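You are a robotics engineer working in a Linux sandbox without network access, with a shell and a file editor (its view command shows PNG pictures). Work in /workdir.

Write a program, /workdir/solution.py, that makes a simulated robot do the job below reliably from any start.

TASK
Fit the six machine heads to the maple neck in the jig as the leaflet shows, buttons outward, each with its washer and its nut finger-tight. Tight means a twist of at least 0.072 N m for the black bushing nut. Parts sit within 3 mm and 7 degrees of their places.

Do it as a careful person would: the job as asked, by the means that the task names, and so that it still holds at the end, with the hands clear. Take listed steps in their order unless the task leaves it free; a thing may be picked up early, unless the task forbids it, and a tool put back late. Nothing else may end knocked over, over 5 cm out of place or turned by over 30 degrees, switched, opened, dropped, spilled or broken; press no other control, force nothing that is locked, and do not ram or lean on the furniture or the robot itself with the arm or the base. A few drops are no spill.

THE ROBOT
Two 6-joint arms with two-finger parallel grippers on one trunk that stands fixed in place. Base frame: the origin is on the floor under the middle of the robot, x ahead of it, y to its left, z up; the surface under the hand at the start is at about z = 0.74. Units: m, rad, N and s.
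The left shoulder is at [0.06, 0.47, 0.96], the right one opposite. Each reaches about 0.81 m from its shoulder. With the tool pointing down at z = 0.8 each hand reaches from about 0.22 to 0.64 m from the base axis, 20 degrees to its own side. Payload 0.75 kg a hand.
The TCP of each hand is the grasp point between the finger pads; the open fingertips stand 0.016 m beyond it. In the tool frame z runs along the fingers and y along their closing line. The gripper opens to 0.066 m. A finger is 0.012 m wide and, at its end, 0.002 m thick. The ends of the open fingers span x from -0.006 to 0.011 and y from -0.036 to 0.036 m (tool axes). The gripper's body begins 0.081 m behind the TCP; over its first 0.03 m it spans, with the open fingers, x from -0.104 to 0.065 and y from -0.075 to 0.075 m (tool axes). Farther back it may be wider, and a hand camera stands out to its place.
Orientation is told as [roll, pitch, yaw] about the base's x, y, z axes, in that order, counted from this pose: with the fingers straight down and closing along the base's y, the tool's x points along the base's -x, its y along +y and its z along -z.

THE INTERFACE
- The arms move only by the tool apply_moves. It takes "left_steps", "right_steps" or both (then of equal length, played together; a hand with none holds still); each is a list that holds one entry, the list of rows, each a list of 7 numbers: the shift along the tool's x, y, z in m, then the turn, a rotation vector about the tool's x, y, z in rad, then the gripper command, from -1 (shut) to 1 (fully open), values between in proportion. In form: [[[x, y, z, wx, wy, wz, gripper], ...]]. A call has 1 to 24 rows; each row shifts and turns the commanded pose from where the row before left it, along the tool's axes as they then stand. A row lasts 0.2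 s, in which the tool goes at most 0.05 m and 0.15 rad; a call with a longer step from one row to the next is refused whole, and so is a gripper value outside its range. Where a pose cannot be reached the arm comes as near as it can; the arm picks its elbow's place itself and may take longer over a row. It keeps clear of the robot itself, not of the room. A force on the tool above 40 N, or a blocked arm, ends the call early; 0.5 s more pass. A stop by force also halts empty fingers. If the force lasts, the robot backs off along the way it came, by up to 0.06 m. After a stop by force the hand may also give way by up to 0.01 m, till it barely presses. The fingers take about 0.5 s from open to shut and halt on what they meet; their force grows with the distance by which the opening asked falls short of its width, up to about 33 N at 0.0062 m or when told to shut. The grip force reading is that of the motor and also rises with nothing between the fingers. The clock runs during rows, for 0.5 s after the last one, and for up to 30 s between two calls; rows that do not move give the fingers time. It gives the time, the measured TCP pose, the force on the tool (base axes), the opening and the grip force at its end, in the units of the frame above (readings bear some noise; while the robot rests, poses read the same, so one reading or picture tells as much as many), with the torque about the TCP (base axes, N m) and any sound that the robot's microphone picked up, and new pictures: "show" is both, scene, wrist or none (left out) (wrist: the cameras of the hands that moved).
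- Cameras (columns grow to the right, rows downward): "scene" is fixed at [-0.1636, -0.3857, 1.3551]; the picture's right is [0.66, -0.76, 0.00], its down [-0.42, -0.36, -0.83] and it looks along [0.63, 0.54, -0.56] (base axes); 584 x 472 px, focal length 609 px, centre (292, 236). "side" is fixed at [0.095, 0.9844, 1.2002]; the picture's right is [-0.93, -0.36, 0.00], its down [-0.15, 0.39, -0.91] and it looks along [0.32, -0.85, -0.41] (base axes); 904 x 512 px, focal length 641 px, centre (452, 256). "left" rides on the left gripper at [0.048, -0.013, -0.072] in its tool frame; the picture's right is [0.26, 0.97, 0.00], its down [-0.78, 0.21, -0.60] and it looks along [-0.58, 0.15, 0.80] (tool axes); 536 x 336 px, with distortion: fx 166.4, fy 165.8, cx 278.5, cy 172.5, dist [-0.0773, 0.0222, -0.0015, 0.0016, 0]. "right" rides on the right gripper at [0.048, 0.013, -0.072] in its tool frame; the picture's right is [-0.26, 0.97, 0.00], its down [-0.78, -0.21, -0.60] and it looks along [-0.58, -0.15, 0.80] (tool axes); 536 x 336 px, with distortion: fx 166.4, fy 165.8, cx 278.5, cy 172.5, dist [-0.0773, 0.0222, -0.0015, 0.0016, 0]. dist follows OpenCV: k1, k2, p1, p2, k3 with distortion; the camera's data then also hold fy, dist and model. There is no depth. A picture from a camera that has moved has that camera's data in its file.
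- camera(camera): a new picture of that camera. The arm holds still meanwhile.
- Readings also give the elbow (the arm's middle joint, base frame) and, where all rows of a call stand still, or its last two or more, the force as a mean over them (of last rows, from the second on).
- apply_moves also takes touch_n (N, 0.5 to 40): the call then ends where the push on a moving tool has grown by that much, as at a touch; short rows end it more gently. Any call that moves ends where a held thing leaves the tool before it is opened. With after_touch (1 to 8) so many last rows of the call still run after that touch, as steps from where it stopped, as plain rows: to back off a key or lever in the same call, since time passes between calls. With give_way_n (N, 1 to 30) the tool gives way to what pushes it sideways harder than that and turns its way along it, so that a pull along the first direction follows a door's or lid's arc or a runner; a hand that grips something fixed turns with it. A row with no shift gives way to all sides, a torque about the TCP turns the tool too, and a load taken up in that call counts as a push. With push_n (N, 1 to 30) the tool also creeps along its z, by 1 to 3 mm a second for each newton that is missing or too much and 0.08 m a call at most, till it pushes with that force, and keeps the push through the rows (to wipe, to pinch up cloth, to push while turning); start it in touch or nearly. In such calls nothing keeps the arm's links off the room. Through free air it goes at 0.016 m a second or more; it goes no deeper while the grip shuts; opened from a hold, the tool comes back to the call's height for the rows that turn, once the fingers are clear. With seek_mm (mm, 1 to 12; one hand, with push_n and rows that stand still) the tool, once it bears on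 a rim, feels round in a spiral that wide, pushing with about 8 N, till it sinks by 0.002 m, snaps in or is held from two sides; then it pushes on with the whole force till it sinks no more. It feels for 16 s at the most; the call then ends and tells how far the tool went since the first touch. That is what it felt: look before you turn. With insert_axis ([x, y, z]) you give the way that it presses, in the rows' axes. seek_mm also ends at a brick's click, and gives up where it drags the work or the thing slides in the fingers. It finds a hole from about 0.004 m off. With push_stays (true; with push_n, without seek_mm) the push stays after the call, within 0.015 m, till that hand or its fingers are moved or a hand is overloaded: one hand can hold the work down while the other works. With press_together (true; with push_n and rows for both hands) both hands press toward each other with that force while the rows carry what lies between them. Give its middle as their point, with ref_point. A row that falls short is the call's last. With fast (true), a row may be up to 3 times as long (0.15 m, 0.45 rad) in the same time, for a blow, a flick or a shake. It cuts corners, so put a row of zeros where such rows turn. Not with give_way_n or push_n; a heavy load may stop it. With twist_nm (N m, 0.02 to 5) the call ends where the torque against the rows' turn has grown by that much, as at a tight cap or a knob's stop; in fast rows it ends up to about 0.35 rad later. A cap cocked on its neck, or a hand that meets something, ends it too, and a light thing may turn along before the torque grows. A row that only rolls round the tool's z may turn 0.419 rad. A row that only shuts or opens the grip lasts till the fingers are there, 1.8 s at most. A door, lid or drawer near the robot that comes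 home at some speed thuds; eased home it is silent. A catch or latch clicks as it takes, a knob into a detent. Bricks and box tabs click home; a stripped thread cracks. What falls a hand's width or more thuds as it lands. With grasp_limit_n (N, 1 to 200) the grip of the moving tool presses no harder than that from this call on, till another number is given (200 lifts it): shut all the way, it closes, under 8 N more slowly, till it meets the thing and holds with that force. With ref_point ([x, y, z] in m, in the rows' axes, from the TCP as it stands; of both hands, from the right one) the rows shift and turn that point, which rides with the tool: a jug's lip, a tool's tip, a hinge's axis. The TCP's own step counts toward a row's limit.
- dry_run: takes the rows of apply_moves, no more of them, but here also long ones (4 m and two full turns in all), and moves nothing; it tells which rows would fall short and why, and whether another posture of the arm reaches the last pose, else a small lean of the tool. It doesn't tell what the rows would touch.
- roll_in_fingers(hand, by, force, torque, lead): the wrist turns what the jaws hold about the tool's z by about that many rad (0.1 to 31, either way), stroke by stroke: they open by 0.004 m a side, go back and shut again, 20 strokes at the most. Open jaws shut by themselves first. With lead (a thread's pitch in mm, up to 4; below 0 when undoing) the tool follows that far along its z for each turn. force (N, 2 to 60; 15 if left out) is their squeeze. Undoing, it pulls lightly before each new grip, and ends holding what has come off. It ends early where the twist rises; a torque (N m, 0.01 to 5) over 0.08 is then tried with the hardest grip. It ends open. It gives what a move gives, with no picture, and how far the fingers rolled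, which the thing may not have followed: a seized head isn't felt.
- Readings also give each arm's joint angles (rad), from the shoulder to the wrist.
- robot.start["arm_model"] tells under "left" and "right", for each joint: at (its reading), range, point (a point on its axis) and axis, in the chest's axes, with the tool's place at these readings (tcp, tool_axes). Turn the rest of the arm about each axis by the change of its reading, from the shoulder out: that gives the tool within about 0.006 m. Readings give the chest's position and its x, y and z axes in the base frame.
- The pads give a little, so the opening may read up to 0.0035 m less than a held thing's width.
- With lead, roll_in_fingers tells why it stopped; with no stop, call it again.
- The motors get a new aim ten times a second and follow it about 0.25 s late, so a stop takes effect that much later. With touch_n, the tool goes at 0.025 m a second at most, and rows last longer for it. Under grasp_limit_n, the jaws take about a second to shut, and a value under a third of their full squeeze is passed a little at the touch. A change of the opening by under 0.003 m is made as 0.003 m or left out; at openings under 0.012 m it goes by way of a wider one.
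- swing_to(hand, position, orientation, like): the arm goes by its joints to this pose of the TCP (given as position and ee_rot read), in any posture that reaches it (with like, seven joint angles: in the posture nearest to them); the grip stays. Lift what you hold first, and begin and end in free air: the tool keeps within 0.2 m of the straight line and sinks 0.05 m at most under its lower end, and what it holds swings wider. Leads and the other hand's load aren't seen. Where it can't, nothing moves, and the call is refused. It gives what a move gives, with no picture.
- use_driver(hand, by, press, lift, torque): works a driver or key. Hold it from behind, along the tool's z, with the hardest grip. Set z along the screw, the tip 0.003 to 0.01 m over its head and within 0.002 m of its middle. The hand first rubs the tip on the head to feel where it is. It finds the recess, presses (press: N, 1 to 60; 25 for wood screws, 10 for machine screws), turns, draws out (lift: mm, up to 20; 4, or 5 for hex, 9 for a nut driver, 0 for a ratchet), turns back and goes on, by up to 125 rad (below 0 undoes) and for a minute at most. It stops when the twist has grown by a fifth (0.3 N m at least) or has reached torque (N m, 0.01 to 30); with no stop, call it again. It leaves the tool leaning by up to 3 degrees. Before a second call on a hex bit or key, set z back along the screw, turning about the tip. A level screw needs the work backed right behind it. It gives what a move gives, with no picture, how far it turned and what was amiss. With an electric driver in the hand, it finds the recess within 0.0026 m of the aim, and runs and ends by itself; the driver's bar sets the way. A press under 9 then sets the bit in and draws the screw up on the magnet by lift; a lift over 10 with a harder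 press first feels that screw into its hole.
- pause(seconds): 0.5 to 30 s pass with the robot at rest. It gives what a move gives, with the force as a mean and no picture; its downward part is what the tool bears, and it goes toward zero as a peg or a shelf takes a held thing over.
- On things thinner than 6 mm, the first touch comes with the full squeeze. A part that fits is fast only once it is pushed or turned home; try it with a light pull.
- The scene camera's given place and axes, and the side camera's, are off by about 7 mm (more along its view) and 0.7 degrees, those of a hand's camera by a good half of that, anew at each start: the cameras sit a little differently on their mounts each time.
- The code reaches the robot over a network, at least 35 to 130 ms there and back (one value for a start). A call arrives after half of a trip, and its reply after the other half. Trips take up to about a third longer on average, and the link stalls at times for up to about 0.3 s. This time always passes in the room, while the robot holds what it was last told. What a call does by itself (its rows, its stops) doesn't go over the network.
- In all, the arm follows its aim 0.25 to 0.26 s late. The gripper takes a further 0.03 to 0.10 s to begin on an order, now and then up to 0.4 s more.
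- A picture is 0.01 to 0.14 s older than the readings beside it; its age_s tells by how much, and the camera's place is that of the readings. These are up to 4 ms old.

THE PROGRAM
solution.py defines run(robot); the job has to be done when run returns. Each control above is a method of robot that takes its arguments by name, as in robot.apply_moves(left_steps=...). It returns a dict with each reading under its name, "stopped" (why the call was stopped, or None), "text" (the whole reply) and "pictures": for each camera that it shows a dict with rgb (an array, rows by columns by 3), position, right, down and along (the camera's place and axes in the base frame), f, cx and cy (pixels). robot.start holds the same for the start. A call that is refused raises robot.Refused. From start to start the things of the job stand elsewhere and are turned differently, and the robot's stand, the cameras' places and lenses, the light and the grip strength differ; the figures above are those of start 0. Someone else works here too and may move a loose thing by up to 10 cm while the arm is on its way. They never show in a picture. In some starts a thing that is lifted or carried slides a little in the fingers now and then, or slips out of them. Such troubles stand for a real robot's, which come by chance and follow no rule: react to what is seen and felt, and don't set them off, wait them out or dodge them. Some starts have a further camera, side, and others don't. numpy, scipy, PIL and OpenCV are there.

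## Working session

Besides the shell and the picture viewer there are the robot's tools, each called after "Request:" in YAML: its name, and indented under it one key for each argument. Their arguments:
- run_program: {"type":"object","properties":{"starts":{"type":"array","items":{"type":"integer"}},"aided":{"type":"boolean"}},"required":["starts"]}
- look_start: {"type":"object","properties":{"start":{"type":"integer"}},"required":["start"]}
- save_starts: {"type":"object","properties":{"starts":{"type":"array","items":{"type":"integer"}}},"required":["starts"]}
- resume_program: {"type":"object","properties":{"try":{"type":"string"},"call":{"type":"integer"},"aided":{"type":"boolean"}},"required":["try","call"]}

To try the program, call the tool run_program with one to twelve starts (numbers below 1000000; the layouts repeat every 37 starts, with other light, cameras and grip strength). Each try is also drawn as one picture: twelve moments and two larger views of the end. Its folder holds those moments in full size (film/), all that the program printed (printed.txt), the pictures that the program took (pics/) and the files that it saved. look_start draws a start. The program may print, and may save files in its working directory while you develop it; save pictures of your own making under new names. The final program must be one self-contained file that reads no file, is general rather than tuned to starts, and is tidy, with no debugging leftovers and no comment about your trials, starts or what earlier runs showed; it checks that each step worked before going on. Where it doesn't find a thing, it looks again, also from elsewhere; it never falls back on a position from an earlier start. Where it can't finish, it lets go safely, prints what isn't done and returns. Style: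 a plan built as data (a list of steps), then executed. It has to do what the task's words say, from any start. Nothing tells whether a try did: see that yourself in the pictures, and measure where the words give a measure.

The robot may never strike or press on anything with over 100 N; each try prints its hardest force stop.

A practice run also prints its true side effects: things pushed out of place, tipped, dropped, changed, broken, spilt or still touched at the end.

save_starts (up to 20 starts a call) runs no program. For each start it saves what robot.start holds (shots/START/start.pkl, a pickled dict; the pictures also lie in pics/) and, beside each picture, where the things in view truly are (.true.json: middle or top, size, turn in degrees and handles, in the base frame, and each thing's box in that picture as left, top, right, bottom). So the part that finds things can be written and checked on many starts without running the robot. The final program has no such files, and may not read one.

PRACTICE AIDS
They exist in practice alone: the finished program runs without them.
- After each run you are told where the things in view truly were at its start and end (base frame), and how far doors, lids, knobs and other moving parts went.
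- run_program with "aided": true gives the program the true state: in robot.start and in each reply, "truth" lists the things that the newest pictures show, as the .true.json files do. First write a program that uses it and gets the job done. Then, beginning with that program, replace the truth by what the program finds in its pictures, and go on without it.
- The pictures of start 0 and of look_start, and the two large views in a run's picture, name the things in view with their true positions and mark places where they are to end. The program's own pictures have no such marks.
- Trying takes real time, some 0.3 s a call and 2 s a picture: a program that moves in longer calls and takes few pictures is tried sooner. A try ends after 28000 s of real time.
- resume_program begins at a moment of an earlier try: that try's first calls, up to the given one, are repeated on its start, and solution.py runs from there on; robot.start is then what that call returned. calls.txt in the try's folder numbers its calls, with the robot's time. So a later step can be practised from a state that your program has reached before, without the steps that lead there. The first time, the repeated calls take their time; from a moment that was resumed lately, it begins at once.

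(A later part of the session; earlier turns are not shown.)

```bash
cd /workdir && cat src/f_plan.py
```

```text
# ------------------------------------------------------------------------------------------ choosing grips

def slab(x0, x1, y0, y1, top):
    return np.array([[x, y, top] for x in (x0, x1) for y in (y0, y1)])


BOARD_TOP, POCKET_FLOOR, REST_TOP, REST_FRONT, REST_BACK = 8 * MM, 12 * MM, 24 * MM, 0.515, 0.56
NUT_SEAT, THREAD_START, ROUND_POST, POST_TOP = 40 * MM, 46.2 * MM, 53.5 * MM, 59 * MM
BENCH_CORNER = (-0.218, -0.186)
FIXTURES = [slab(-0.043, 0.043, 0.07, 0.572, BOARD_TOP),       # the jig's board,
            slab(-0.051, 0.051, -0.077, 0.077, PLATE_TOP),     # its pocket plate
            slab(-0.041, 0.041, REST_FRONT, REST_BACK, REST_TOP),          # and its heel rest
            slab(-0.17, -0.16, -0.108, 0.186, RAIL_TOP),        # the rail along the bench's front
            slab(-0.25, 0.3, 0.695, 0.84, 0.04)]               # the parts of another job


class Ground:
    """How high things stand on the bench, widened by a narrow, a fair and a wide margin."""
    STEP, CORNER, SHAPE = 1.5 * MM, np.array([-0.5, -0.45]), (580, 880)
    MARGINS, PRICES = (1.5 * MM, 4.5 * MM, 9 * MM), (np.inf, 2.5, 0.6)

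    def __init__(self, blocks):
        heights = np.zeros(self.SHAPE, np.float32)
        for block in sorted(blocks, key=lambda block: block[:, 2].max()):
            cv2.fillConvexPoly(heights, cv2.convexHull(self.cells(block)[:, ::-1].copy()), float(block[:, 2].max()))
        sizes = [2 * round(margin / self.STEP) + 1 for margin in self.MARGINS]
        self.levels = [heights] + [cv2.dilate(heights, cv2.getStructuringElement(cv2.MORPH_ELLIPSE, (size, size))) for size in sizes]

    def cells(self, points):
        return np.clip(np.round((points[:, :2] - self.CORNER) / self.STEP), 0, np.array(self.SHAPE) - 1).astype(np.int32)

    def top(self, points, widened=0):
        return self.levels[widened][tuple(self.cells(np.atleast_2d(points)).T)]

    def bears(self, place):
        """Tells whether a part may lie flat at `place`."""
        return (place[:2] > BENCH_CORNER).all() and self.top(place + prism(ring(3, 6), 0)).min() - MM < place[2] < self.top(place, 1)[0] + MM

    def props(self, place):
        """Tells whether there is a step at `place` that a part may lean on."""
        around = self.top(place + prism(ring(11), 0))
        return (np.abs(around - place[2]) < MM).any() and self.top(place, 3)[0] > place[2] + 3 * MM

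    def crowding(self, points, floor=0.0):
        """The price of having the hand's `points` near things that stand out above `floor`."""
        cells = tuple(self.cells(points).T)
        for level, margin, price in zip(self.levels[1:], self.MARGINS, self.PRICES):
            if (level[cells] > np.maximum(floor + MM, points[:, 2] - min(0.6 * margin, 2.5 * MM))).any():
                return price
        return 0.0


@functools.cache
def hand_points(*openings):
    """Points on the fingers, the gripper's face and the camera, in the frame of the fingertips."""
    points = [[x, y, -0.093] for x in np.linspace(-0.107, 0.063, 18) for y in np.linspace(-0.076, 0.076, 16)]
    points += [[0.055, y, -0.084] for y in np.linspace(-0.035, 0.035, 8)]
    for opening, side, back in itertools.product(openings, (-1, 1), np.array([0, 3, 7, 12, 18, 25, 33, 42, 52, 64, 78]) * MM):
        a, b, c, d = finger_corners(opening, side, back)[4:]
        count = 3 + int(back / 0.012)
        points += [*np.linspace(a, b, count), *np.linspace(c, d, count), *np.linspace(a, c, count)[1:-1], *np.linspace(b, d, count)[1:-1]]
    return np.array(points)


Grip = namedtuple("Grip", "opening width force lowest")
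GRIPS = {HEAD.name: Grip(24 * MM, 7.8 * MM, 200, 17 * MM), WASHER.name: Grip(27 * MM, 16.2 * MM, 12, 0.0), NUT.name: Grip(25 * MM, 13.3 * MM, 20, 0.0)}
HEADINGS, TILTS = np.arange(0, 360, 7.5) * DEG, np.arange(0, 49, 6) * DEG
TIP_HALF, RIGHTING_TILT = 4.93 * MM, TILTS[-2]


def grip_pose(kind, place, heading, tilt):
    """The fingertips' pose for taking a part that stands at `place`. Flat parts are taken with the tips' low corners."""
    back = TIP_HALF * {HEAD.name: 0.0, NUT.name: min(1.0, tilt / (40 * DEG)), WASHER.name: min(1.0, tilt / (15 * DEG))}[kind.name]
    lift = GRIPS[kind.name].lowest + TIP_HALF * np.sin(tilt)
    return frame(place + lift * UP + back * np.cos(tilt) * along(heading), hand_axes(heading, tilt))


def strain(arm, pose):
    """How badly the arm is placed for fine work at `pose`."""
    q = arm.solve(pose)
    above = None if q is None else arm.solve(shifted(pose, HOVER * UP))
    if above is None:
        return np.inf
    elbow = 4 * max(0.0, 0.72 - q[2]) + 25 * max(0.0, BENT - q[2]) + 10 * max(0.0, BENT - above[2])
    return elbow + 8 * max(0.0, q[1] - 1.08) + 3 * max(0.0, 0.5 - q[4]) + 0.1 * abs(q[5]) + 0.1 * abs(q[3]) + 4 * max(0.0, abs(q[5]) - 2.7)


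def grip_cost(arm, kind, pose, ground, floor=0.0):
    cost, grip = strain(arm, pose), GRIPS[kind.name]
    return cost if cost == np.inf else cost + ground.crowding(apply(pose, hand_points(grip.opening, grip.width)), floor)


def grip_costs(arm, kind, place, ground):
    """The cost of each tilt (rows) and heading (columns) of the hand at a part that stands at `place`."""
    if apart(place, arm.root) > 0.79:
        return np.full((len(TILTS), len(HEADINGS)), np.inf)
    return np.array([[grip_cost(arm, kind, grip_pose(kind, place, heading, tilt), ground, max(0.0, place[2])) + 2.0 * tilt ** 2 + 0.5 * tilt
                      for heading in HEADINGS] for tilt in TILTS])


def foothold(part):
    """The place for which the part's grip is planned; a machine head is taken by its sleeve, wherever that is."""
    lowest = GRIPS[part.kind.name].lowest
    if part.leans and part.kind is HEAD:
        return np.r_[apply(part.pose, SLEEVE)[:2], part.floor - lowest]
    return np.r_[apply(part.pose, lowest * UP)[:2], part.floor]


def taking_costs(arm, part, ground):
    """Like `grip_costs`. At a flat part both fingertips need something to stand on; a head on its side is gripped across its post."""
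    place, costs = foothold(part), grip_costs(arm, part.kind, foothold(part), ground)
    if part.kind is not HEAD:
        sideways = np.array([along(heading + np.pi / 2) for heading in HEADINGS]) * GRIPS[part.kind.name].opening / 2
        costs[:, np.minimum(ground.top(place + sideways, 1), ground.top(place - sideways, 1)) < part.floor - MM] += 6.0
        costs += (part.floor > 0) * 3.0 * TILTS[:, None]
    elif part.leans:
        rights = (np.cos(HEADINGS - part.yaw) < 0) & (TILTS[:, None] >= RIGHTING_TILT)
        costs += np.where(np.abs(wrap(HEADINGS - part.yaw, np.pi)) <= HEADINGS[1] / 2 + 1e-9, 12.0 * ~rights, np.inf)
    return costs


Carry = namedtuple("Carry", "cost arm part tilt heading turn target")
Carry.__doc__ = "Take `part` with `arm` at this `tilt` and `heading`, `turn` the hand about the vertical and put the part at the place `target`."


def best_carry(arm, part, taking, target, leaving):
    """Join the costs of `taking` the part and of `leaving` it at the pose `target`; only a head has to keep to its yaw."""
    def turned(costs, angle):
        return np.maximum(*(np.roll(costs, -int(rounded_off(angle / HEADINGS[1])), axis=1) for rounded_off in (np.floor, np.ceil)))

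    if part.kind is NUT:
        taking = np.where(np.abs(wrap(HEADINGS - part.yaw, NUT.period)) <= HEADINGS[1] / 2 + 1e-9, taking, np.inf)
    if part.kind is HEAD:
        turn = heading_of(target[:, 0]) - part.yaw
        costs, headings = np.hstack([taking + turned(leaving, turn), turned(taking, -turn) + leaving]), np.r_[HEADINGS, HEADINGS - turn]
    else:
        costs, headings = taking + leaving.min(1, keepdims=True), HEADINGS
    i, j = np.unravel_index(costs.argmin(), costs.shape)
    if part.kind is not HEAD:
        turn = HEADINGS[leaving[i].argmin()] - HEADINGS[j]
    return Carry(costs[i, j], arm, part, TILTS[i], headings[j], turn, target[:3, 3])


def best_hook(arms, ground, start, way):
    """The arm and the pose in which the low corner of the shut fingertips is best drawn from `start` along `way`."""
    def cost(arm, pose):
        return max(strain(arm, end) + min(ground.crowding(apply(end, hand_points(0.0)), RAIL_TOP), 10) for end in (pose, shifted(pose, way)))

    price, *choice = cheapest((cost(arm, pose) + 2.0 * tilt ** 2 + 0.5 * along(heading) @ unit(way), arm, pose)
                              for arm, heading, tilt in itertools.product(arms, HEADINGS, TILTS[TILTS > 20 * DEG])
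                              for pose in [grip_pose(WASHER, start, heading, tilt)])
    if price == np.inf:
        raise Setback(f"no hand reaches {np.round(start, 3)}")
    log('hook', round(price, 1), choice[0].side, round(hand_heading(choice[1]) / DEG), tilt_index(choice[1]) * 6, mm(start), mm(way))
    return choice


def stroke_costs(costs, steps):
    """From the `costs` of single poses, those of clockwise strokes over so many `steps`, by the heading at which they start."""
    return np.max([np.roll(costs, step, axis=1) for step in range(steps + 1)], axis=0)


def neck_hold(spot, pitch, roll):
    """The fingertips' pose on the neck, in its frame: leaning by `pitch` toward the headstock and by `roll` across."""
    height = max(9 * MM, 1.5 * MM + 32 * MM * np.sin(roll) + TIP_HALF * np.sin(pitch))
    return frame([(19 * MM - height) * np.tan(roll), spot, height], rot_y(-roll) @ hand_axes(-np.pi / 2, pitch))


def best_hold(arm, ground, spots, pitches, course):
    """The hold that suits all of the neck's `course`: (pose, where along the neck it is propped, whether it rises)."""
    def cost(spot, pitch, roll):
        hold, total = neck_hold(spot, pitch, roll), 0.5 * pitch + 6 * roll ** 2 + roll
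        for pose, prop, rises in course:
            tips = pose @ hold
            q = arm.solve(tips)
            if q is None:
                return np.inf
            torque = 15 * wrist_reach(q) + borne(spot, prop) * np.hypot(*(tips[:3, 3] - arm.root)[:2])
            total += (min(strain(arm, tips), 6) + min(ground.crowding(apply(tips, hand_points(0.05))), 30)) / len(course)
            total += 2 * max(0.0, torque - (10.6 if rises else 11.6)) ** 2
        return total

    options = itertools.product(spots, pitches * DEG, np.arange(0, 19, 3) * DEG)
    price, choice = min((cost(*option), option) for option in options)
    if price == np.inf:
        raise Setback("the neck is out of reach")
    log('hold', round(price, 2), choice[0], round(choice[1] / DEG), round(choice[2] / DEG))
    return neck_hold(*choice)


def borne(spot, prop):
    """The part of the neck's weight that a hand at `spot` bears while the neck is propped at `prop`."""
    return NECK_WEIGHT * (NECK_BALANCE - prop) / (spot - prop)


NECK_SHIFT, HEEL_LANE, OVER_POSTS = 0.12, 0.095, 0.076
HEADSTOCK_HOLDS = (0.17, 0.2, 0.23), np.arange(20, 41, 5)


def heel_course(neck):
    """The neck's way while its heel is drawn along the jig and laid on the rest; the headstock trails on the bench."""
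    length = 0.6
    tip = apply(neck, [0, NECK_TIP, 0]) * [1, 1, 0]
    heel, end = apply(neck, [0, NECK_TIP + length, 0]) * [1, 1, 0], NECK_SHIFT + NECK_TIP + length - 0.012
    beside = max(heel[1], end - 0.035)
    course = [(neck, NECK_TIP, False)]
    for goal in np.array([[min(heel[0], HEEL_LANE + 0.02), heel[1], 0.008], [HEEL_LANE, beside, 0.010], [HEEL_LANE, beside, 0.048],
                          [-0.018, end, 0.048], [-0.018, end, 0.027]]):
        for point in np.linspace(heel, goal, 12):
            tip = (point - length * unit(point - tip)) * [1, 1, 0]
        course.append((lying(tip, goal, NECK_TIP), NECK_TIP, goal[2] > 0.04))
        heel = goal
    return course


def headstock_course(neck):
    """The neck's way from beside the plate to over the posts, while its heel slides on the rest."""
    x, y, z = neck[:3, 3]
    prop = apply(neck, [0, (REST_BACK - y) / neck[1, 1], 0]) * [1, 1, 0] + REST_TOP * UP
    out = max(x, 0.094)
    return [(neck, REST_FRONT - y, False), (lying([out, y, z + 2 * MM], prop + 2 * MM * UP), REST_FRONT - y, False),
            (lying([out, y, OVER_POSTS], prop), REST_BACK - y, True), (lying([0, y, OVER_POSTS], prop), REST_BACK - y, True),
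            (lying([0, 0, OVER_POSTS], [0, REST_BACK, REST_TOP]), REST_BACK, False)]


def aside_course(neck):
    """The way of a neck that lies on the posts, up and back to beside the plate."""
    prop = REST_BACK - neck[1, 3]
    lifted = lying(neck[:3, 3] * [1, 1, 0] + OVER_POSTS * UP, apply(neck, [0, prop, 0]))
    aside = lying([0.11, NECK_SHIFT, 4 * MM], [0, REST_BACK, REST_TOP])
    return [(neck, prop, False), (lifted, prop, True), *headstock_course(aside)[-2::-1]]
```

```bash
cd /workdir && sed -n 1,240p src/g_job.py
```

```text
# ------------------------------------------------------------------------------------ finding and carrying

SEATS = [frame(pocket - np.sign(pocket[0]) * np.array([2 * MM, 0, 0]) + POCKET_FLOOR * UP, rot_z(0.0 if pocket[0] > 0 else np.pi))
         for pocket in POCKETS]
POSTS = [seat[:3, 3] * [1, 1, 0] for seat in SEATS]
NECK_HOME = frame(REST_TOP * UP)
MISSEATED = [frame(4 * MM * UP, rot_z(yaw)) for yaw in np.arange(-20, 21, 5) * DEG] + [
    frame(2 * MM * UP + 1.5 * MM * along(way), rot(-lean * along(way + np.pi / 2))) for way in np.arange(8) * np.pi / 4 for lean in (0.15, 0.25)]
SURVEY = [(-0.13, 0.6), (-0.13, 0.44), (0.05, 0.4), (-0.13, 0.28), (0.05, 0.18), (-0.13, 0.12), (-0.13, -0.02), (-0.13, -0.14), (0.06, -0.12)]
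BENCH_X, BENCH_Y = np.arange(-0.25, 0.17, 1.25 * MM), np.arange(-0.23, 0.69, 1.25 * MM)
SPOTS = [np.array([x, y, 0.0]) for x in (-0.13, -0.115, -0.1) for y in np.arange(-0.15, 0.4, 0.015)]
RELAY_PRICE, KERB_X = 3.0, -0.1
TOUCH, PUSH = 3.0, 4.5      # N
TURNING_HEIGHT, NUT_OPENING, TIGHTENING_GRIP, LEAD = 43 * MM, 23 * MM, 27, MM / (2 * np.pi)
START_STEPS, STROKE_STEPS = (2, 4, 8, 12), (5, 6, 8, 16, 24)


def blocks_of(part):
    return [apply(part.pose, piece.corners) for piece in part.kind.pieces if not piece.hole]


def footprint(kind, pose):
    return np.vstack(blocks_of(Part(kind, pose))) * [1, 1, 0]


def tilt_index(pose):
    return np.abs(TILTS - np.arccos(min(1.0, -pose[2, 2]))).argmin()


class Job(Cell):
    """What is known of the parts, and the steps that fit them."""

    def __init__(self, robot):
        super().__init__(robot)
        self.loose, self.fitted, self.neck = [], {}, None
        self.hand = None            # the arm that holds a small part, the part and its pose in the fingers
        self.trail = []             # the way that the hand has come with the neck
        self.misses = []            # the places and headings of grips that failed
        self.taken_spots = []       # spots that looked free and were not
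        self.doubts = 0             # above zero while the heads in the plate need another look
        self.counts = Counter()

    def count(self, *what):
        """How often `what` has come up, this time included."""
        self.counts[what] += 1
        return self.counts[what]

    def ground(self, *without, more=()):
        trunk = apply(self.arms[0].base, slab(-0.1, 0.175, -0.7, 0.7, 0.84))
        parts = [part for part in [*self.loose, *self.fitted.values(), self.neck, *more] if part and part not in without]
        return Ground(FIXTURES + [trunk] + [block for part in parts for block in blocks_of(part)])

    def lacking(self, kind, loose=None):
        return len(POSTS) - sum(part.kind is kind for part in [*(self.loose if loose is None else loose), *self.fitted.values()])

    def loose_in(self, views, ys, keen=True):
        def new(part):
            disproved = part.quality < 0.92 and sum(apart(part.place, place) < 0.012 for place, _ in self.misses) > 1
            return not disproved and all(apart(part.place, done.place) > 0.011 for done in self.fitted.values())

        def lacking(upright):
            return [kind for kind in KINDS if self.lacking(kind, distinct([*filter(new, upright), *self.loose])) > 0]

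        return list(filter(new, find_parts(views, BENCH_X, ys, self.ground(*self.loose, *self.fitted.values()), keen, lacking)))

    def note(self, parts):
        """Keep the best sightings, and no more of a kind than there can be."""
        self.loose = []
        for part in distinct(parts):
            self.loose += [part] * (self.lacking(part.kind) > 0)

    def survey(self, kinds=KINDS):
        """Look over the bench, and again from elsewhere while parts of these kinds are lacking."""
        views, self.views, self.loose = self.views, [], []
        aside = 0.3 * (self.count("survey") % 3 - 1)
        for shift, swing in ((0.0, 0.0), (0.07, 0.6), (-0.04, -0.6)):
            views += [self.look_at([x, y + shift, 0], swing=swing + aside) for x, y in SURVEY + [(0.0, 0.0)] * bool(self.fitted)]
            if self.neck is None:
                self.find_neck(views)
            self.note(self.loose_in(views, BENCH_Y, keen=swing != 0 or bool(self.fitted)) + self.loose)
            log('survey', [self.lacking(kind) for kind in (HEAD, WASHER, NUT)], [(p.kind.name[-4:], mm(p.place), round(p.quality, 2), 'leans' * int(p.leans)) for p in self.loose if p.quality < 0.9 or p.leans or p.floor])
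            dump_views(views)
            if all(self.lacking(kind) <= 0 for kind in kinds):
                return

    def look_round(self, place):
        """Look again at the bench round `place`, and take what is seen there for what was known."""
        views = [self.look_at(np.clip(place * [1, 1, 0] + [0, y, 0], [-0.13, -0.14, 0], [0.06, 0.6, 0])) for y in (-0.06, 0.06)]
        self.loose = [part for part in self.loose if apart(part.place, place) > 0.05]
        seen = self.loose_in(views, BENCH_Y[np.abs(BENCH_Y - place[1]) < 0.2])
        self.note(seen + [part for part in self.loose if not any(covers(other, part.place) for other in seen)])
        log('looked round', mm(place), [self.lacking(kind) for kind in (HEAD, WASHER, NUT)], [(p.kind.name[-4:], mm(p.place), round(p.quality, 2), 'leans' * int(p.leans)) for p in seen if apart(p.place, place) < 0.12])

    def free_spots(self, kind, ground, count=6):
        """Clear places on the bench that both hands reach well."""
        room = np.vstack([prism(ring(radius), 0) for radius in (0, 8, 15, 22 if kind is HEAD else 18)])
        spots = sorted(SPOTS, key=lambda spot: max(np.linalg.norm(spot - arm.root) for arm in self.arms) + 0.05 * min(ground.crowding(spot + room), 99))
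        chosen = []
        for spot in spots:
            if all(apart(spot, other) > 0.028 for other in chosen) and all(apart(spot, other) > 0.04 for other in self.taken_spots):
                chosen.append(spot)
        return chosen[:count]

    def ways_to_take(self, parts):
        """The costs of all grips, by arm and part; those that have failed before cost more."""
        taking = {(arm, part): taking_costs(arm, part, ground) for part in parts for ground in [self.ground(part)] for arm in self.arms}
        for ((_, part), costs), (place, heading) in itertools.product(taking.items(), self.misses):
            costs += (apart(part.place, place) < 0.012) * (1.0 + 2.0 * (np.abs(wrap(HEADINGS - heading)) < 25 * DEG))
        return taking

    def relays(self, kind, taking, target=None, leaving=None):
        """Carries to free spots, with the cost of getting the part from there to `target` counted in."""
        ground = self.ground()
        for spot in self.free_spots(kind, ground):
            there = {arm: grip_costs(arm, kind, spot, ground) for arm in self.arms}
            for yaw in HEADINGS[::2] if kind is HEAD else [0.0]:
                laid = Part(kind, frame(spot, rot_z(yaw)))
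                onward = cheapest([best_carry(arm, laid, there[arm], target, leaving[arm]) for arm in self.arms]).cost if leaving else 0.0
                first = cheapest([best_carry(arm, part, costs, laid.pose, there[arm]) for (arm, part), costs in taking.items()])
                yield first._replace(cost=first.cost + onward + RELAY_PRICE + ground.crowding(footprint(kind, laid.pose)))

    def plan_carry(self, kind, target, leaving):
        """The best way to get a loose part to `target`; it may first lead to a spot where the part is handed over or turned."""
        if not any(part.kind is kind for part in self.loose) and self.count("search", len(self.fitted)) <= 3:
            self.survey([kind])
        while (tumbled_ones := [part for part in self.loose if part.kind is kind and part.leans]) and self.count("ease", len(self.fitted)) <= 6:
            self.ease(tumbled_ones[0])
        parts = [part for part in self.loose if part.kind is kind and not part.leans]
        taking = self.ways_to_take([part for part in parts if part.floor > RAIL_TOP + 2 * MM] or parts)
        options = [Carry(np.inf, *[None] * 6)]
        options += [best_carry(arm, part, costs, target, leaving[arm]) for (arm, part), costs in taking.items() if kind is not HEAD or not part.floor]
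        if taking and cheapest(options).cost > RELAY_PRICE + min(costs.min() for costs in leaving.values()) + 1.0:
            options += self.relays(kind, taking, target, leaving)
        carry = cheapest(options)
        if carry.cost == np.inf:
            if parts:
                self.ease(parts[0])
            else:
                self.loose = [part for part in self.loose if part.kind is not kind]
            raise Setback(f"no {kind.name} is found within reach")
        return carry

    def fetch(self, kind, target, leaving):
        """Pick up a part that is to go to the pose `target`; gives the axes that the part is to have there."""
        for _ in range(4):
            carry = self.plan_carry(kind, target, leaving)
            goal = self.pick_up(carry)
            if np.array_equal(carry.target, target[:3, 3]):
                return goal[:3, :3]
            self.lay_down(goal)
        raise Setback(f"the {kind.name} does not come within reach")

    def make_room(self):
        """Move parts that the filled jig would shut in to free spots."""
        def shut_in(part):
            heads, neck = [Part(HEAD, seat) for seat in SEATS], Part(NECK, NECK_HOME)
            later = self.ground(part, more=heads) if part.kind is HEAD else self.ground(part, self.neck, more=heads + [neck])
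            return part.leans or min(taking_costs(arm, part, later).min() for arm in self.arms) > 2.0

        tried = []
        for _ in range(12):
            part = next((part for part in self.loose if part.place[0] > KERB_X + 0.01 and part not in tried and shut_in(part)), None)
            if part is None:
                return
            tried.append(part)
            taking = self.ways_to_take([part])
            if part.leans or part.kind is not HEAD and min(costs.min() for costs in taking.values()) > 5.0:
                self.ease(part)
            elif (carry := cheapest(self.relays(part.kind, taking))).cost < np.inf:
                self.lay_down(self.pick_up(carry))

    def drag(self, start, way, ground):
        """Hook a corner of the shut fingertips in at `start` and draw it along the level `way`."""
        arm, pose = best_hook(self.arms, ground, start, way)
        arm.opening = 0.0
        self.travel(arm, shifted(pose, HOVER * UP))
        arm.move(shifted(pose, 0.016 * UP), stride=0.005)
        arm.swoop(shifted(pose, 5 * MM * UP), 8 * MM, MM)
        self.touch_down(arm, pose, arm.pose[2, 3] - pose[2, 3])
        arm.move(shifted(pose, way), stride=0.003, free=False, force=TOUCH)
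        log('  dragged', mm(arm.pose[:3, 3] - pose[:3, 3] - way), np.round(arm.efforts(), 1))
        self.rise(arm, 0.075)

    def draw_out(self, part):
        """Drag a washer or nut by its hole, or a head by its sleeve, to where it can be gripped."""
        def cost(way):
            track = np.vstack([footprint(part.kind, part.pose) + share * way for share in (0.3, 0.6, 1.0)])
            there = Part(part.kind, shifted(part.pose if part.kind is HEAD else frame(part.place), way), floor=part.floor)
            gripping = min(20.0, *(taking_costs(arm, there, ground).min() for arm in self.arms))
            askew = abs(along(part.yaw) @ unit(way)) if part.kind is HEAD else 1 - along(part.yaw) @ unit(way)
            return gripping + 20 * np.linalg.norm(way) + 10 * part.leans * askew + 50 * np.mean(ground.top(track) > part.floor + MM)

        ground = self.ground(part)
        way = min((reach * along(heading) for reach in (0.02, 0.032) for heading in HEADINGS[::4]), key=cost)
        hook = apply(part.pose, 17 * MM * UP) - 8 * MM * unit(way) if part.kind is HEAD else apply(part.pose, part.kind.height / 2 * UP)
        self.drag(hook, way, ground)
        self.look_round(part.place + way)

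    def ease(self, part):
        """Bring a part that has tumbled, or is hard to get at, into a better position."""
        cost, arm, costs = cheapest((costs.min(), arm, costs) for (arm, _), costs in self.ways_to_take([part]).items())
        if part.kind is HEAD and cost < np.inf:
            i, j = np.unravel_index(costs.argmin(), costs.shape)
            self.pick_up(Carry(cost, arm, part, TILTS[i], HEADINGS[j], 0.0, part.place))
            self.put_aside()
        else:
            self.draw_out(part)

    def relocate(self, part, view, radius=7 * MM):
        model = HEAD_ON_PLATE if part.kind is HEAD and part.floor > RAIL_TOP else part.kind
        score, pose = seek(view, Part(model, part.pose), radius, (-0.1, 0.0, 0.1) if model.period else (0.0,))
        found = fit_part([view], Part(model, pose), ON_BENCH * [1, 1, 0.2, 1, 1, 1])
        log('  hover', mm(found.place - part.place), round(score, 2), round(found.quality, 2), tru(view.arm, part.kind.name, part.place))
        if found.quality < 0.5:
            self.misses.append((part.place.copy(), hand_heading(view.tips)))
            self.look_round(part.place)
            raise Setback(f"the {part.kind.name} is not where it was")
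        part.pose, part.quality = found.pose, found.quality

    def touch_down(self, arm, goal, start=0.0, look=False):
        """Lower the fingertips toward `goal`, from `start` above it, until they come no lower; they keep bearing down."""
        arm.move(shifted(goal, start * UP), stride=0.002, free=False)
        for _ in range(20):
            before = arm.pose[2, 3] - goal[2, 3]
            arm.press(TOUCH, shifted(goal, before * UP) if before > 3 * MM else None, look=look)
            log('  touch', mm(arm.pose[:3, 3] - goal[:3, 3]), np.round(arm.efforts(), 1))
            if arm.pose[2, 3] - goal[2, 3] > before - 0.6 * MM or before < -5 * MM:
                return

    def pick_up(self, carry):
        """Grip and lift the part; gives the pose that it is to have at the carry's target."""
        arm, part, yaw = carry.arm, carry.part, carry.part.yaw
        kind, grip = part.kind, GRIPS[part.kind.name]
        log('carry', kind.name, round(carry.cost, 1), arm.side, round(carry.tilt / DEG), round(carry.heading / DEG), round(wrap(carry.turn) / DEG), mm(part.place), mm(carry.target))
        flat = kind is not HEAD or part.leans

        def goal():
            turn = wrap(part.yaw - carry.heading, np.pi if part.leans else kind.period) if part.leans or kind is NUT else (kind is HEAD) * wrap(part.yaw - yaw)
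            return grip_pose(kind, foothold(part), carry.heading + turn, carry.tilt)
```

```bash
cd /workdir && sed -n 241,480p src/g_job.py
```

```text
        arm.opening = grip.opening
        self.relocate(part, self.snap(arm, shifted(goal(), (HOVER + 8 * MM * (kind is HEAD)) * UP)))
        for height in (HOVER - 8 * MM, 10 * MM, 4 * MM):
            arm.move(shifted(goal(), height * UP), stride=0.005)
        if flat:
            self.stand_astride(arm, part, goal)
        else:
            arm.move(goal(), stride=0.002, free=False)
        held = inverse(arm.pose) @ (frame(part.place * [1, 1, 0] + part.floor * UP, rot_z(part.yaw)) if kind is not HEAD else part.pose)
        width = self.close_on(arm, grip)
        log('  gripped', mm(width), mm(held[:3, 3]), mm((inverse(arm.pose) @ part.pose)[:3, 3]))
        if abs(width - grip.width) > 2 * MM:
            arm.grip(grip.opening)
            self.misses.append((part.place.copy(), carry.heading))
            self.look_round(part.place)
            raise Setback(f"the fingers missed the {kind.name}")
        self.loose.remove(part)
        self.hand = (arm, part, frame(held[:3, 3] * [1, 0, 1], held[:3, :3]))
        if not flat and not part.floor:
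            arm.move(shifted(arm.pose, 15 * MM * UP), stride=0.005, rest=3, look=True)
            self.insist(arm.seen())
        return frame(carry.target, rot_z(carry.turn + (yaw if kind is HEAD else part.yaw + wrap(carry.heading - hand_heading(arm.pose)))))

    def close_on(self, arm, grip):
        return arm.grip(0.0, force=grip.force)

    def stand_astride(self, arm, part, goal):
        """Set the fingertips down on both sides of a flat part; `goal` gives their pose for the part as it is last seen."""
        for attempt in range(3):
            if attempt:
                arm.move(shifted(goal(), 5 * MM * UP), stride=0.003)
            arm.settle(shifted(goal(), 4 * MM * UP), across=1.0 * MM, height=2.5 * MM, turn=2 * DEG, tries=3)
            self.touch_down(arm, goal(), look=True)
            view = arm.seen()
            found = fit_part([view], part, ON_BENCH * [0.25, 0.25, 0.2, 1, 1, 0.2], (2, 1.5, 1), finger_blocks(view))
            log('  near', mm(found.place - part.place), round(found.quality, 2))
            if found.quality > 0.6:
                part.pose = found.pose
            miss = (inverse(goal()) @ arm.pose)[:3, 3]
            if abs(miss[0]) < 1.6 * MM * -goal()[2, 2] and abs(miss[1]) < 2.5 * MM and arm.pose[2, 3] < goal()[2, 3] + 1.5 * MM:
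                return

    def holds(self):
        arm, part, _ = self.hand
        return arm.width > GRIPS[part.kind.name].width - 3.6 * MM

    def check_grip(self):
        if not self.holds():
            raise Setback(f"the {self.hand[1].kind.name} slipped out of the fingers")

    def inspect(self, view):
        """Tells whether the view shows the held part well; if so, takes its pose in the fingers from there."""
        self.check_grip()
        arm, part, held = self.hand
        best = in_fingers(view, part.kind, held)
        log('  in hand', mm(rot_z(-hand_heading(view.tips)) @ (best.pose - view.tips @ held)[:3, 3]), np.round(rotvec(view.tips[:3, :3].T @ best.pose[:3, :3] @ held[:3, :3].T) / DEG), round(best.quality, 2), mm(arm.width), mm(best.place), tru(arm, part.kind.name, best.place))
        if best.quality > 0.52:
            seen = inverse(view.tips) @ best.pose
            self.hand = (arm, part, frame(seen[:3, 3], held[:3, :3]) if part.kind is WASHER else seen)
        return best.quality > 0.52

    def insist(self, view):
        """Have the held part taken afresh if it does not show well; where that does not help, the light is at fault."""
        if not self.inspect(view) and self.count("slid", len(self.fitted)) % 3:
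            raise Setback(f"the {self.hand[1].kind.name} does not sit well in the fingers")

    def holding_at(self, pose, rise=0.0):
        """The fingertips' pose that has the held part `rise` above `pose`."""
        return shifted(pose @ inverse(self.hand[2]), rise * UP)

    def carried(self):
        return self.hand[0].pose @ self.hand[2]

    def headroom(self, goal):
        """The least height at which the held part goes to the fingertip pose `goal`; it would roll or topple if it fell far."""
        (arm, part, held), ground = self.hand, self.ground()
        points = np.vstack([hand_points(0.02), *blocks_of(Part(part.kind, held))])
        for height in GRIPS[part.kind.name].lowest + np.array([0.03, 0.048, 0.076]):
            way = arm.arc(arm.joints_for(self.within_reach(arm, shifted(goal, (height - goal[2, 3]) * UP))), height)
            way = np.linspace([arm.q, *way[:-1]], way, 4).reshape(-1, 6)
            poses = [shifted(pose, (max(height, pose[2, 3]) - 0.014 - pose[2, 3]) * UP) for pose in map(arm.pose_at, way)]
            if not any(ground.crowding(apply(pose, points)) for pose in poses):
                return height
        return TRAVEL_HEIGHT

    def bring(self, pose):
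        """Carry the held part to `pose`, keeping low as far as the jig's side; gives a view of it there."""
        arm, goal = self.hand[0], self.holding_at(pose)
        if self.carried()[0, 3] < KERB_X + 0.03 < pose[0, 3]:
            kerb = frame([KERB_X, *goal[1:3, 3]], goal[:3, :3])
            kerb[2, 3] = self.headroom(kerb)
            self.travel(arm, kerb, height=kerb[2, 3])
            self.check_grip()
        view = self.snap(arm, goal, height=self.headroom(goal))
        self.check_grip()
        return view

    def let_go(self, pose):
        self.check_grip()
        (arm, part, _), self.hand = self.hand, None
        arm.grip(GRIPS[part.kind.name].opening)
        return Part(part.kind, pose, 1.0)

    def lay_down(self, pose, wary=True):
        """Set the held part on the bench; where it may hang lower than known, the hand feels its way down."""
        arm, part, _ = self.hand
        sure = self.inspect(self.bring(shifted(pose, (0.04 if part.kind is HEAD else 0.02) * UP)))
        clear = 0.03 if part.kind is HEAD and not sure else 6 * MM
        arm.move(self.holding_at(pose, clear + 2 * MM), stride=0.005)
        self.touch_down(arm, self.holding_at(pose), clear - 4 * MM)
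        arm.follow([arm.q], free=False)
        rise = (self.carried() - pose)[2, 3]
        if wary and rise > 4 * MM:
            self.taken_spots.append(pose[:3, 3])
            raise Setback(f"the {part.kind.name} does not come down on the bench")
        self.loose.append(self.let_go(frame(self.carried()[:3, 3] * [1, 1, 0], rot_z(heading_of(self.carried()[:, 0])))))
        self.rise(arm, 0.075)
        if not sure or rise > 2.5 * MM or pose[2, 2] < np.cos(5 * DEG):
            self.look_round(pose[:3, 3])

    def put_aside(self):
        """Lay the held part on a free spot: about upright where the hand can tip it so far, or else so that the next grip can."""
        def cost(laid):
            total = min(grip_cost(arm, kind, self.holding_at(laid.pose), ground), 30 + strain(arm, self.holding_at(laid.pose)))
            total += min(ground.crowding(footprint(kind, laid.pose)), 20)
            if laid.leans and kind is HEAD:
                onward = grip_pose(kind, foothold(laid), laid.yaw + np.pi, RIGHTING_TILT)
                return total + 15 + min(10, *(grip_cost(each, kind, onward, ground) for each in self.arms))
            return total + 8 * np.arccos(min(1.0, laid.pose[2, 2]))

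        (arm, part, held), ground, kind = self.hand, self.ground(), self.hand[1].kind
        attitudes = [axes for tilt in np.arange(-36, 49, 6) * DEG if (axes := hand_axes(0.0, tilt) @ held[:3, :3])[2, 2] > np.cos(26 * DEG)]
        options = itertools.product(self.free_spots(kind, ground), HEADINGS[::2], [*attitudes, part.pose[:3, :3]])
        self.lay_down(min((Part(kind, resting(kind, rot_z(yaw) @ axes, spot)) for spot, yaw, axes in options), key=cost).pose, wary=False)

    def recover(self):
        """After a setback: put down what is held, let go of anything else, and look for what has fallen."""
        if self.trail:
            self.take_neck_back()
        if self.hand and self.holds():
            self.put_aside()
        for arm in self.arms:
            if not arm.opening:
                arm.grip(np.clip(arm.width + 0.012, NUT_OPENING, FULL_OPENING))
        if self.hand:
            (arm, part, _), self.hand = self.hand, None
            place = arm.pose[:3, 3]
            log('LOST', part.kind.name, mm(place), tru(arm, part.kind.name, place))
            self.doubts += part.kind is HEAD
            for index, post in enumerate(POSTS):
                if part.kind is not HEAD and apart(place, post) < 8 * MM:
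                    self.fitted.setdefault((part.kind.name, index), Part(part.kind, frame(post + THREAD_START * UP)))
            self.look_round(place)

    def stand_clear(self):
        for arm in sorted(self.arms, key=lambda arm: -arm.pose[2, 3]):
            arm.grip(max(arm.opening, NUT_OPENING))
            self.park(arm)

    # Machine heads.

    def sight_seat(self, seat, view):
        """See that the held head has not slid; gives the seat where the arm's readings have it."""
        arm, _, held = self.hand
        seat = shifted(seat, apply(inverse(self.register(view)), seat[:3, 3]) - seat[:3, 3])
        seen = fit_part([view], Part(HEAD_ON_PLATE, view.tips @ held), np.r_[[0.4 * MM] * 3, [0.01] * 3], (2, 1.5, 1), hidden_by=finger_blocks(view))
        log('  at seat', mm(seat[:3, 3]), round(seen.quality, 2), mm((inverse(view.tips) @ seen.pose - held)[:3, 3]), mm(arm.width), tru(arm, 'head', seen.place))
        if seen.quality < 0.25:
            raise Setback("the machine head has slid in the fingers")
        return seat

    def lower_head(self, seat):
        """Work the held head into its pocket, down to the floor."""
        def sunk():
            log('   ', mm(untwist(inverse(seat) @ self.carried()) * [1, 1, 1, .0573, .0573, .0573]), np.round(arm.efforts(), 1), tru(arm, 'head', seat[:3, 3]))
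            return self.carried()[2, 3] < seat[2, 3] + 1.3 * MM

        arm = self.hand[0]
        for radius, turn in ((2.0 * MM, 0.0), (2.0 * MM, 1.5 * DEG), (3.0 * MM, -1.5 * DEG)):
            aim = seat @ frame(axes=rot_z(turn))
            arm.move(self.holding_at(aim, 7.5 * MM), stride=0.004)
            arm.settle(self.holding_at(aim, 6.5 * MM), across=0.4 * MM, height=1.5 * MM, turn=0.7 * DEG, tries=10)
            sunk()
            arm.move(self.holding_at(aim, -0.5 * MM), stride=0.0015, free=False)
            if sunk():
                return
            drift = np.clip((self.carried() - aim)[:3, 3] * [1, 1, 0], -2.5 * MM, 2.5 * MM)
            arm.stir(self.holding_at(aim, -0.5 * MM), aim[:3, 3], spiral(radius) - drift)
            sunk()
            arm.move(self.holding_at(aim, -1.5 * MM), stride=0.002, free=False)
            if sunk():
                return
        raise Setback("the machine head does not go into its pocket")

    def check_heads(self):
        """Look at the plate with both hands; a head that is not down in its pocket counts as loose again."""
        swing = 0.5 * ((self.doubts % 3) - 1)
        views = [self.look_at(PLATE_TOP * UP, 0.17, swing, arm) for arm in sorted(self.arms, key=lambda arm: arm in self.parked)]
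        for view in views:
            self.register(view)

        def shows(model, seat):
            others = [block for head in self.fitted.values() if head.pose is not seat for block in blocks_of(head)]
            quality = fit_part(views, Part(model, seat), np.r_[0.4 * MM, 0.4 * MM, 0.1 * MM, 0.003, 0.003, 0.02], (2, 1.5, 1), hidden_by=others).quality
            log('  shows', model.name, mm(seat[:2, 3]), round(quality, 2), tru(views[-1].arm, 'head', seat[:3, 3] * [1.7, 1, 3])) if quality < 0.85 else 0
            return quality > 0.63

        amiss = [key for key, head in self.fitted.items() if not shows(HEAD_IN_POCKET, head.pose)]
        for key in amiss:
            seat = self.fitted[key].pose
            head = best_of([(views, Part(HEAD_ON_PLATE, seat @ way)) for way in MISSEATED], np.r_[2 * MM, 2 * MM, MM, 0.04, 0.04, 0.1], 6 * MM)
            log('  amiss', key, mm(untwist(inverse(seat) @ head.pose)), round(head.quality, 2))
            if head.quality > SURE and (head.place[2] > POCKET_FLOOR + MM or head.pose[2, 2] < np.cos(4 * DEG)):
                del self.fitted[key]
                self.loose.append(Part(HEAD, head.pose, head.quality, head.place[2]))
            elif shows(EMPTY_POCKET, seat):
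                del self.fitted[key]
                self.look_round(seat[:3, 3])
        self.doubts = (self.doubts + 1) * bool(amiss)
        if amiss:
            raise Setback("a machine head does not sit in its pocket")

    def seat_head(self, rank):
        """The pockets are filled from the farthest to the nearest, so that no hand has to reach over a post."""
        index = sorted(range(len(SEATS)), key=lambda k: -np.linalg.norm(POSTS[k] - self.nearer(POSTS[k]).root))[rank]
        if (HEAD.name, index) not in self.fitted:
            seat, ground = SEATS[index], self.ground(*[part for part in self.loose if part.floor > RAIL_TOP + 2 * MM])
            self.fetch(HEAD, seat, {arm: grip_costs(arm, HEAD, seat[:3, 3], ground) for arm in self.arms})
            self.lower_head(self.sight_seat(seat, self.bring(shifted(seat, 0.032 * UP))))
            self.fitted[HEAD.name, index], self.doubts = self.let_go(seat), 1
        if self.doubts:
            self.check_heads()
```

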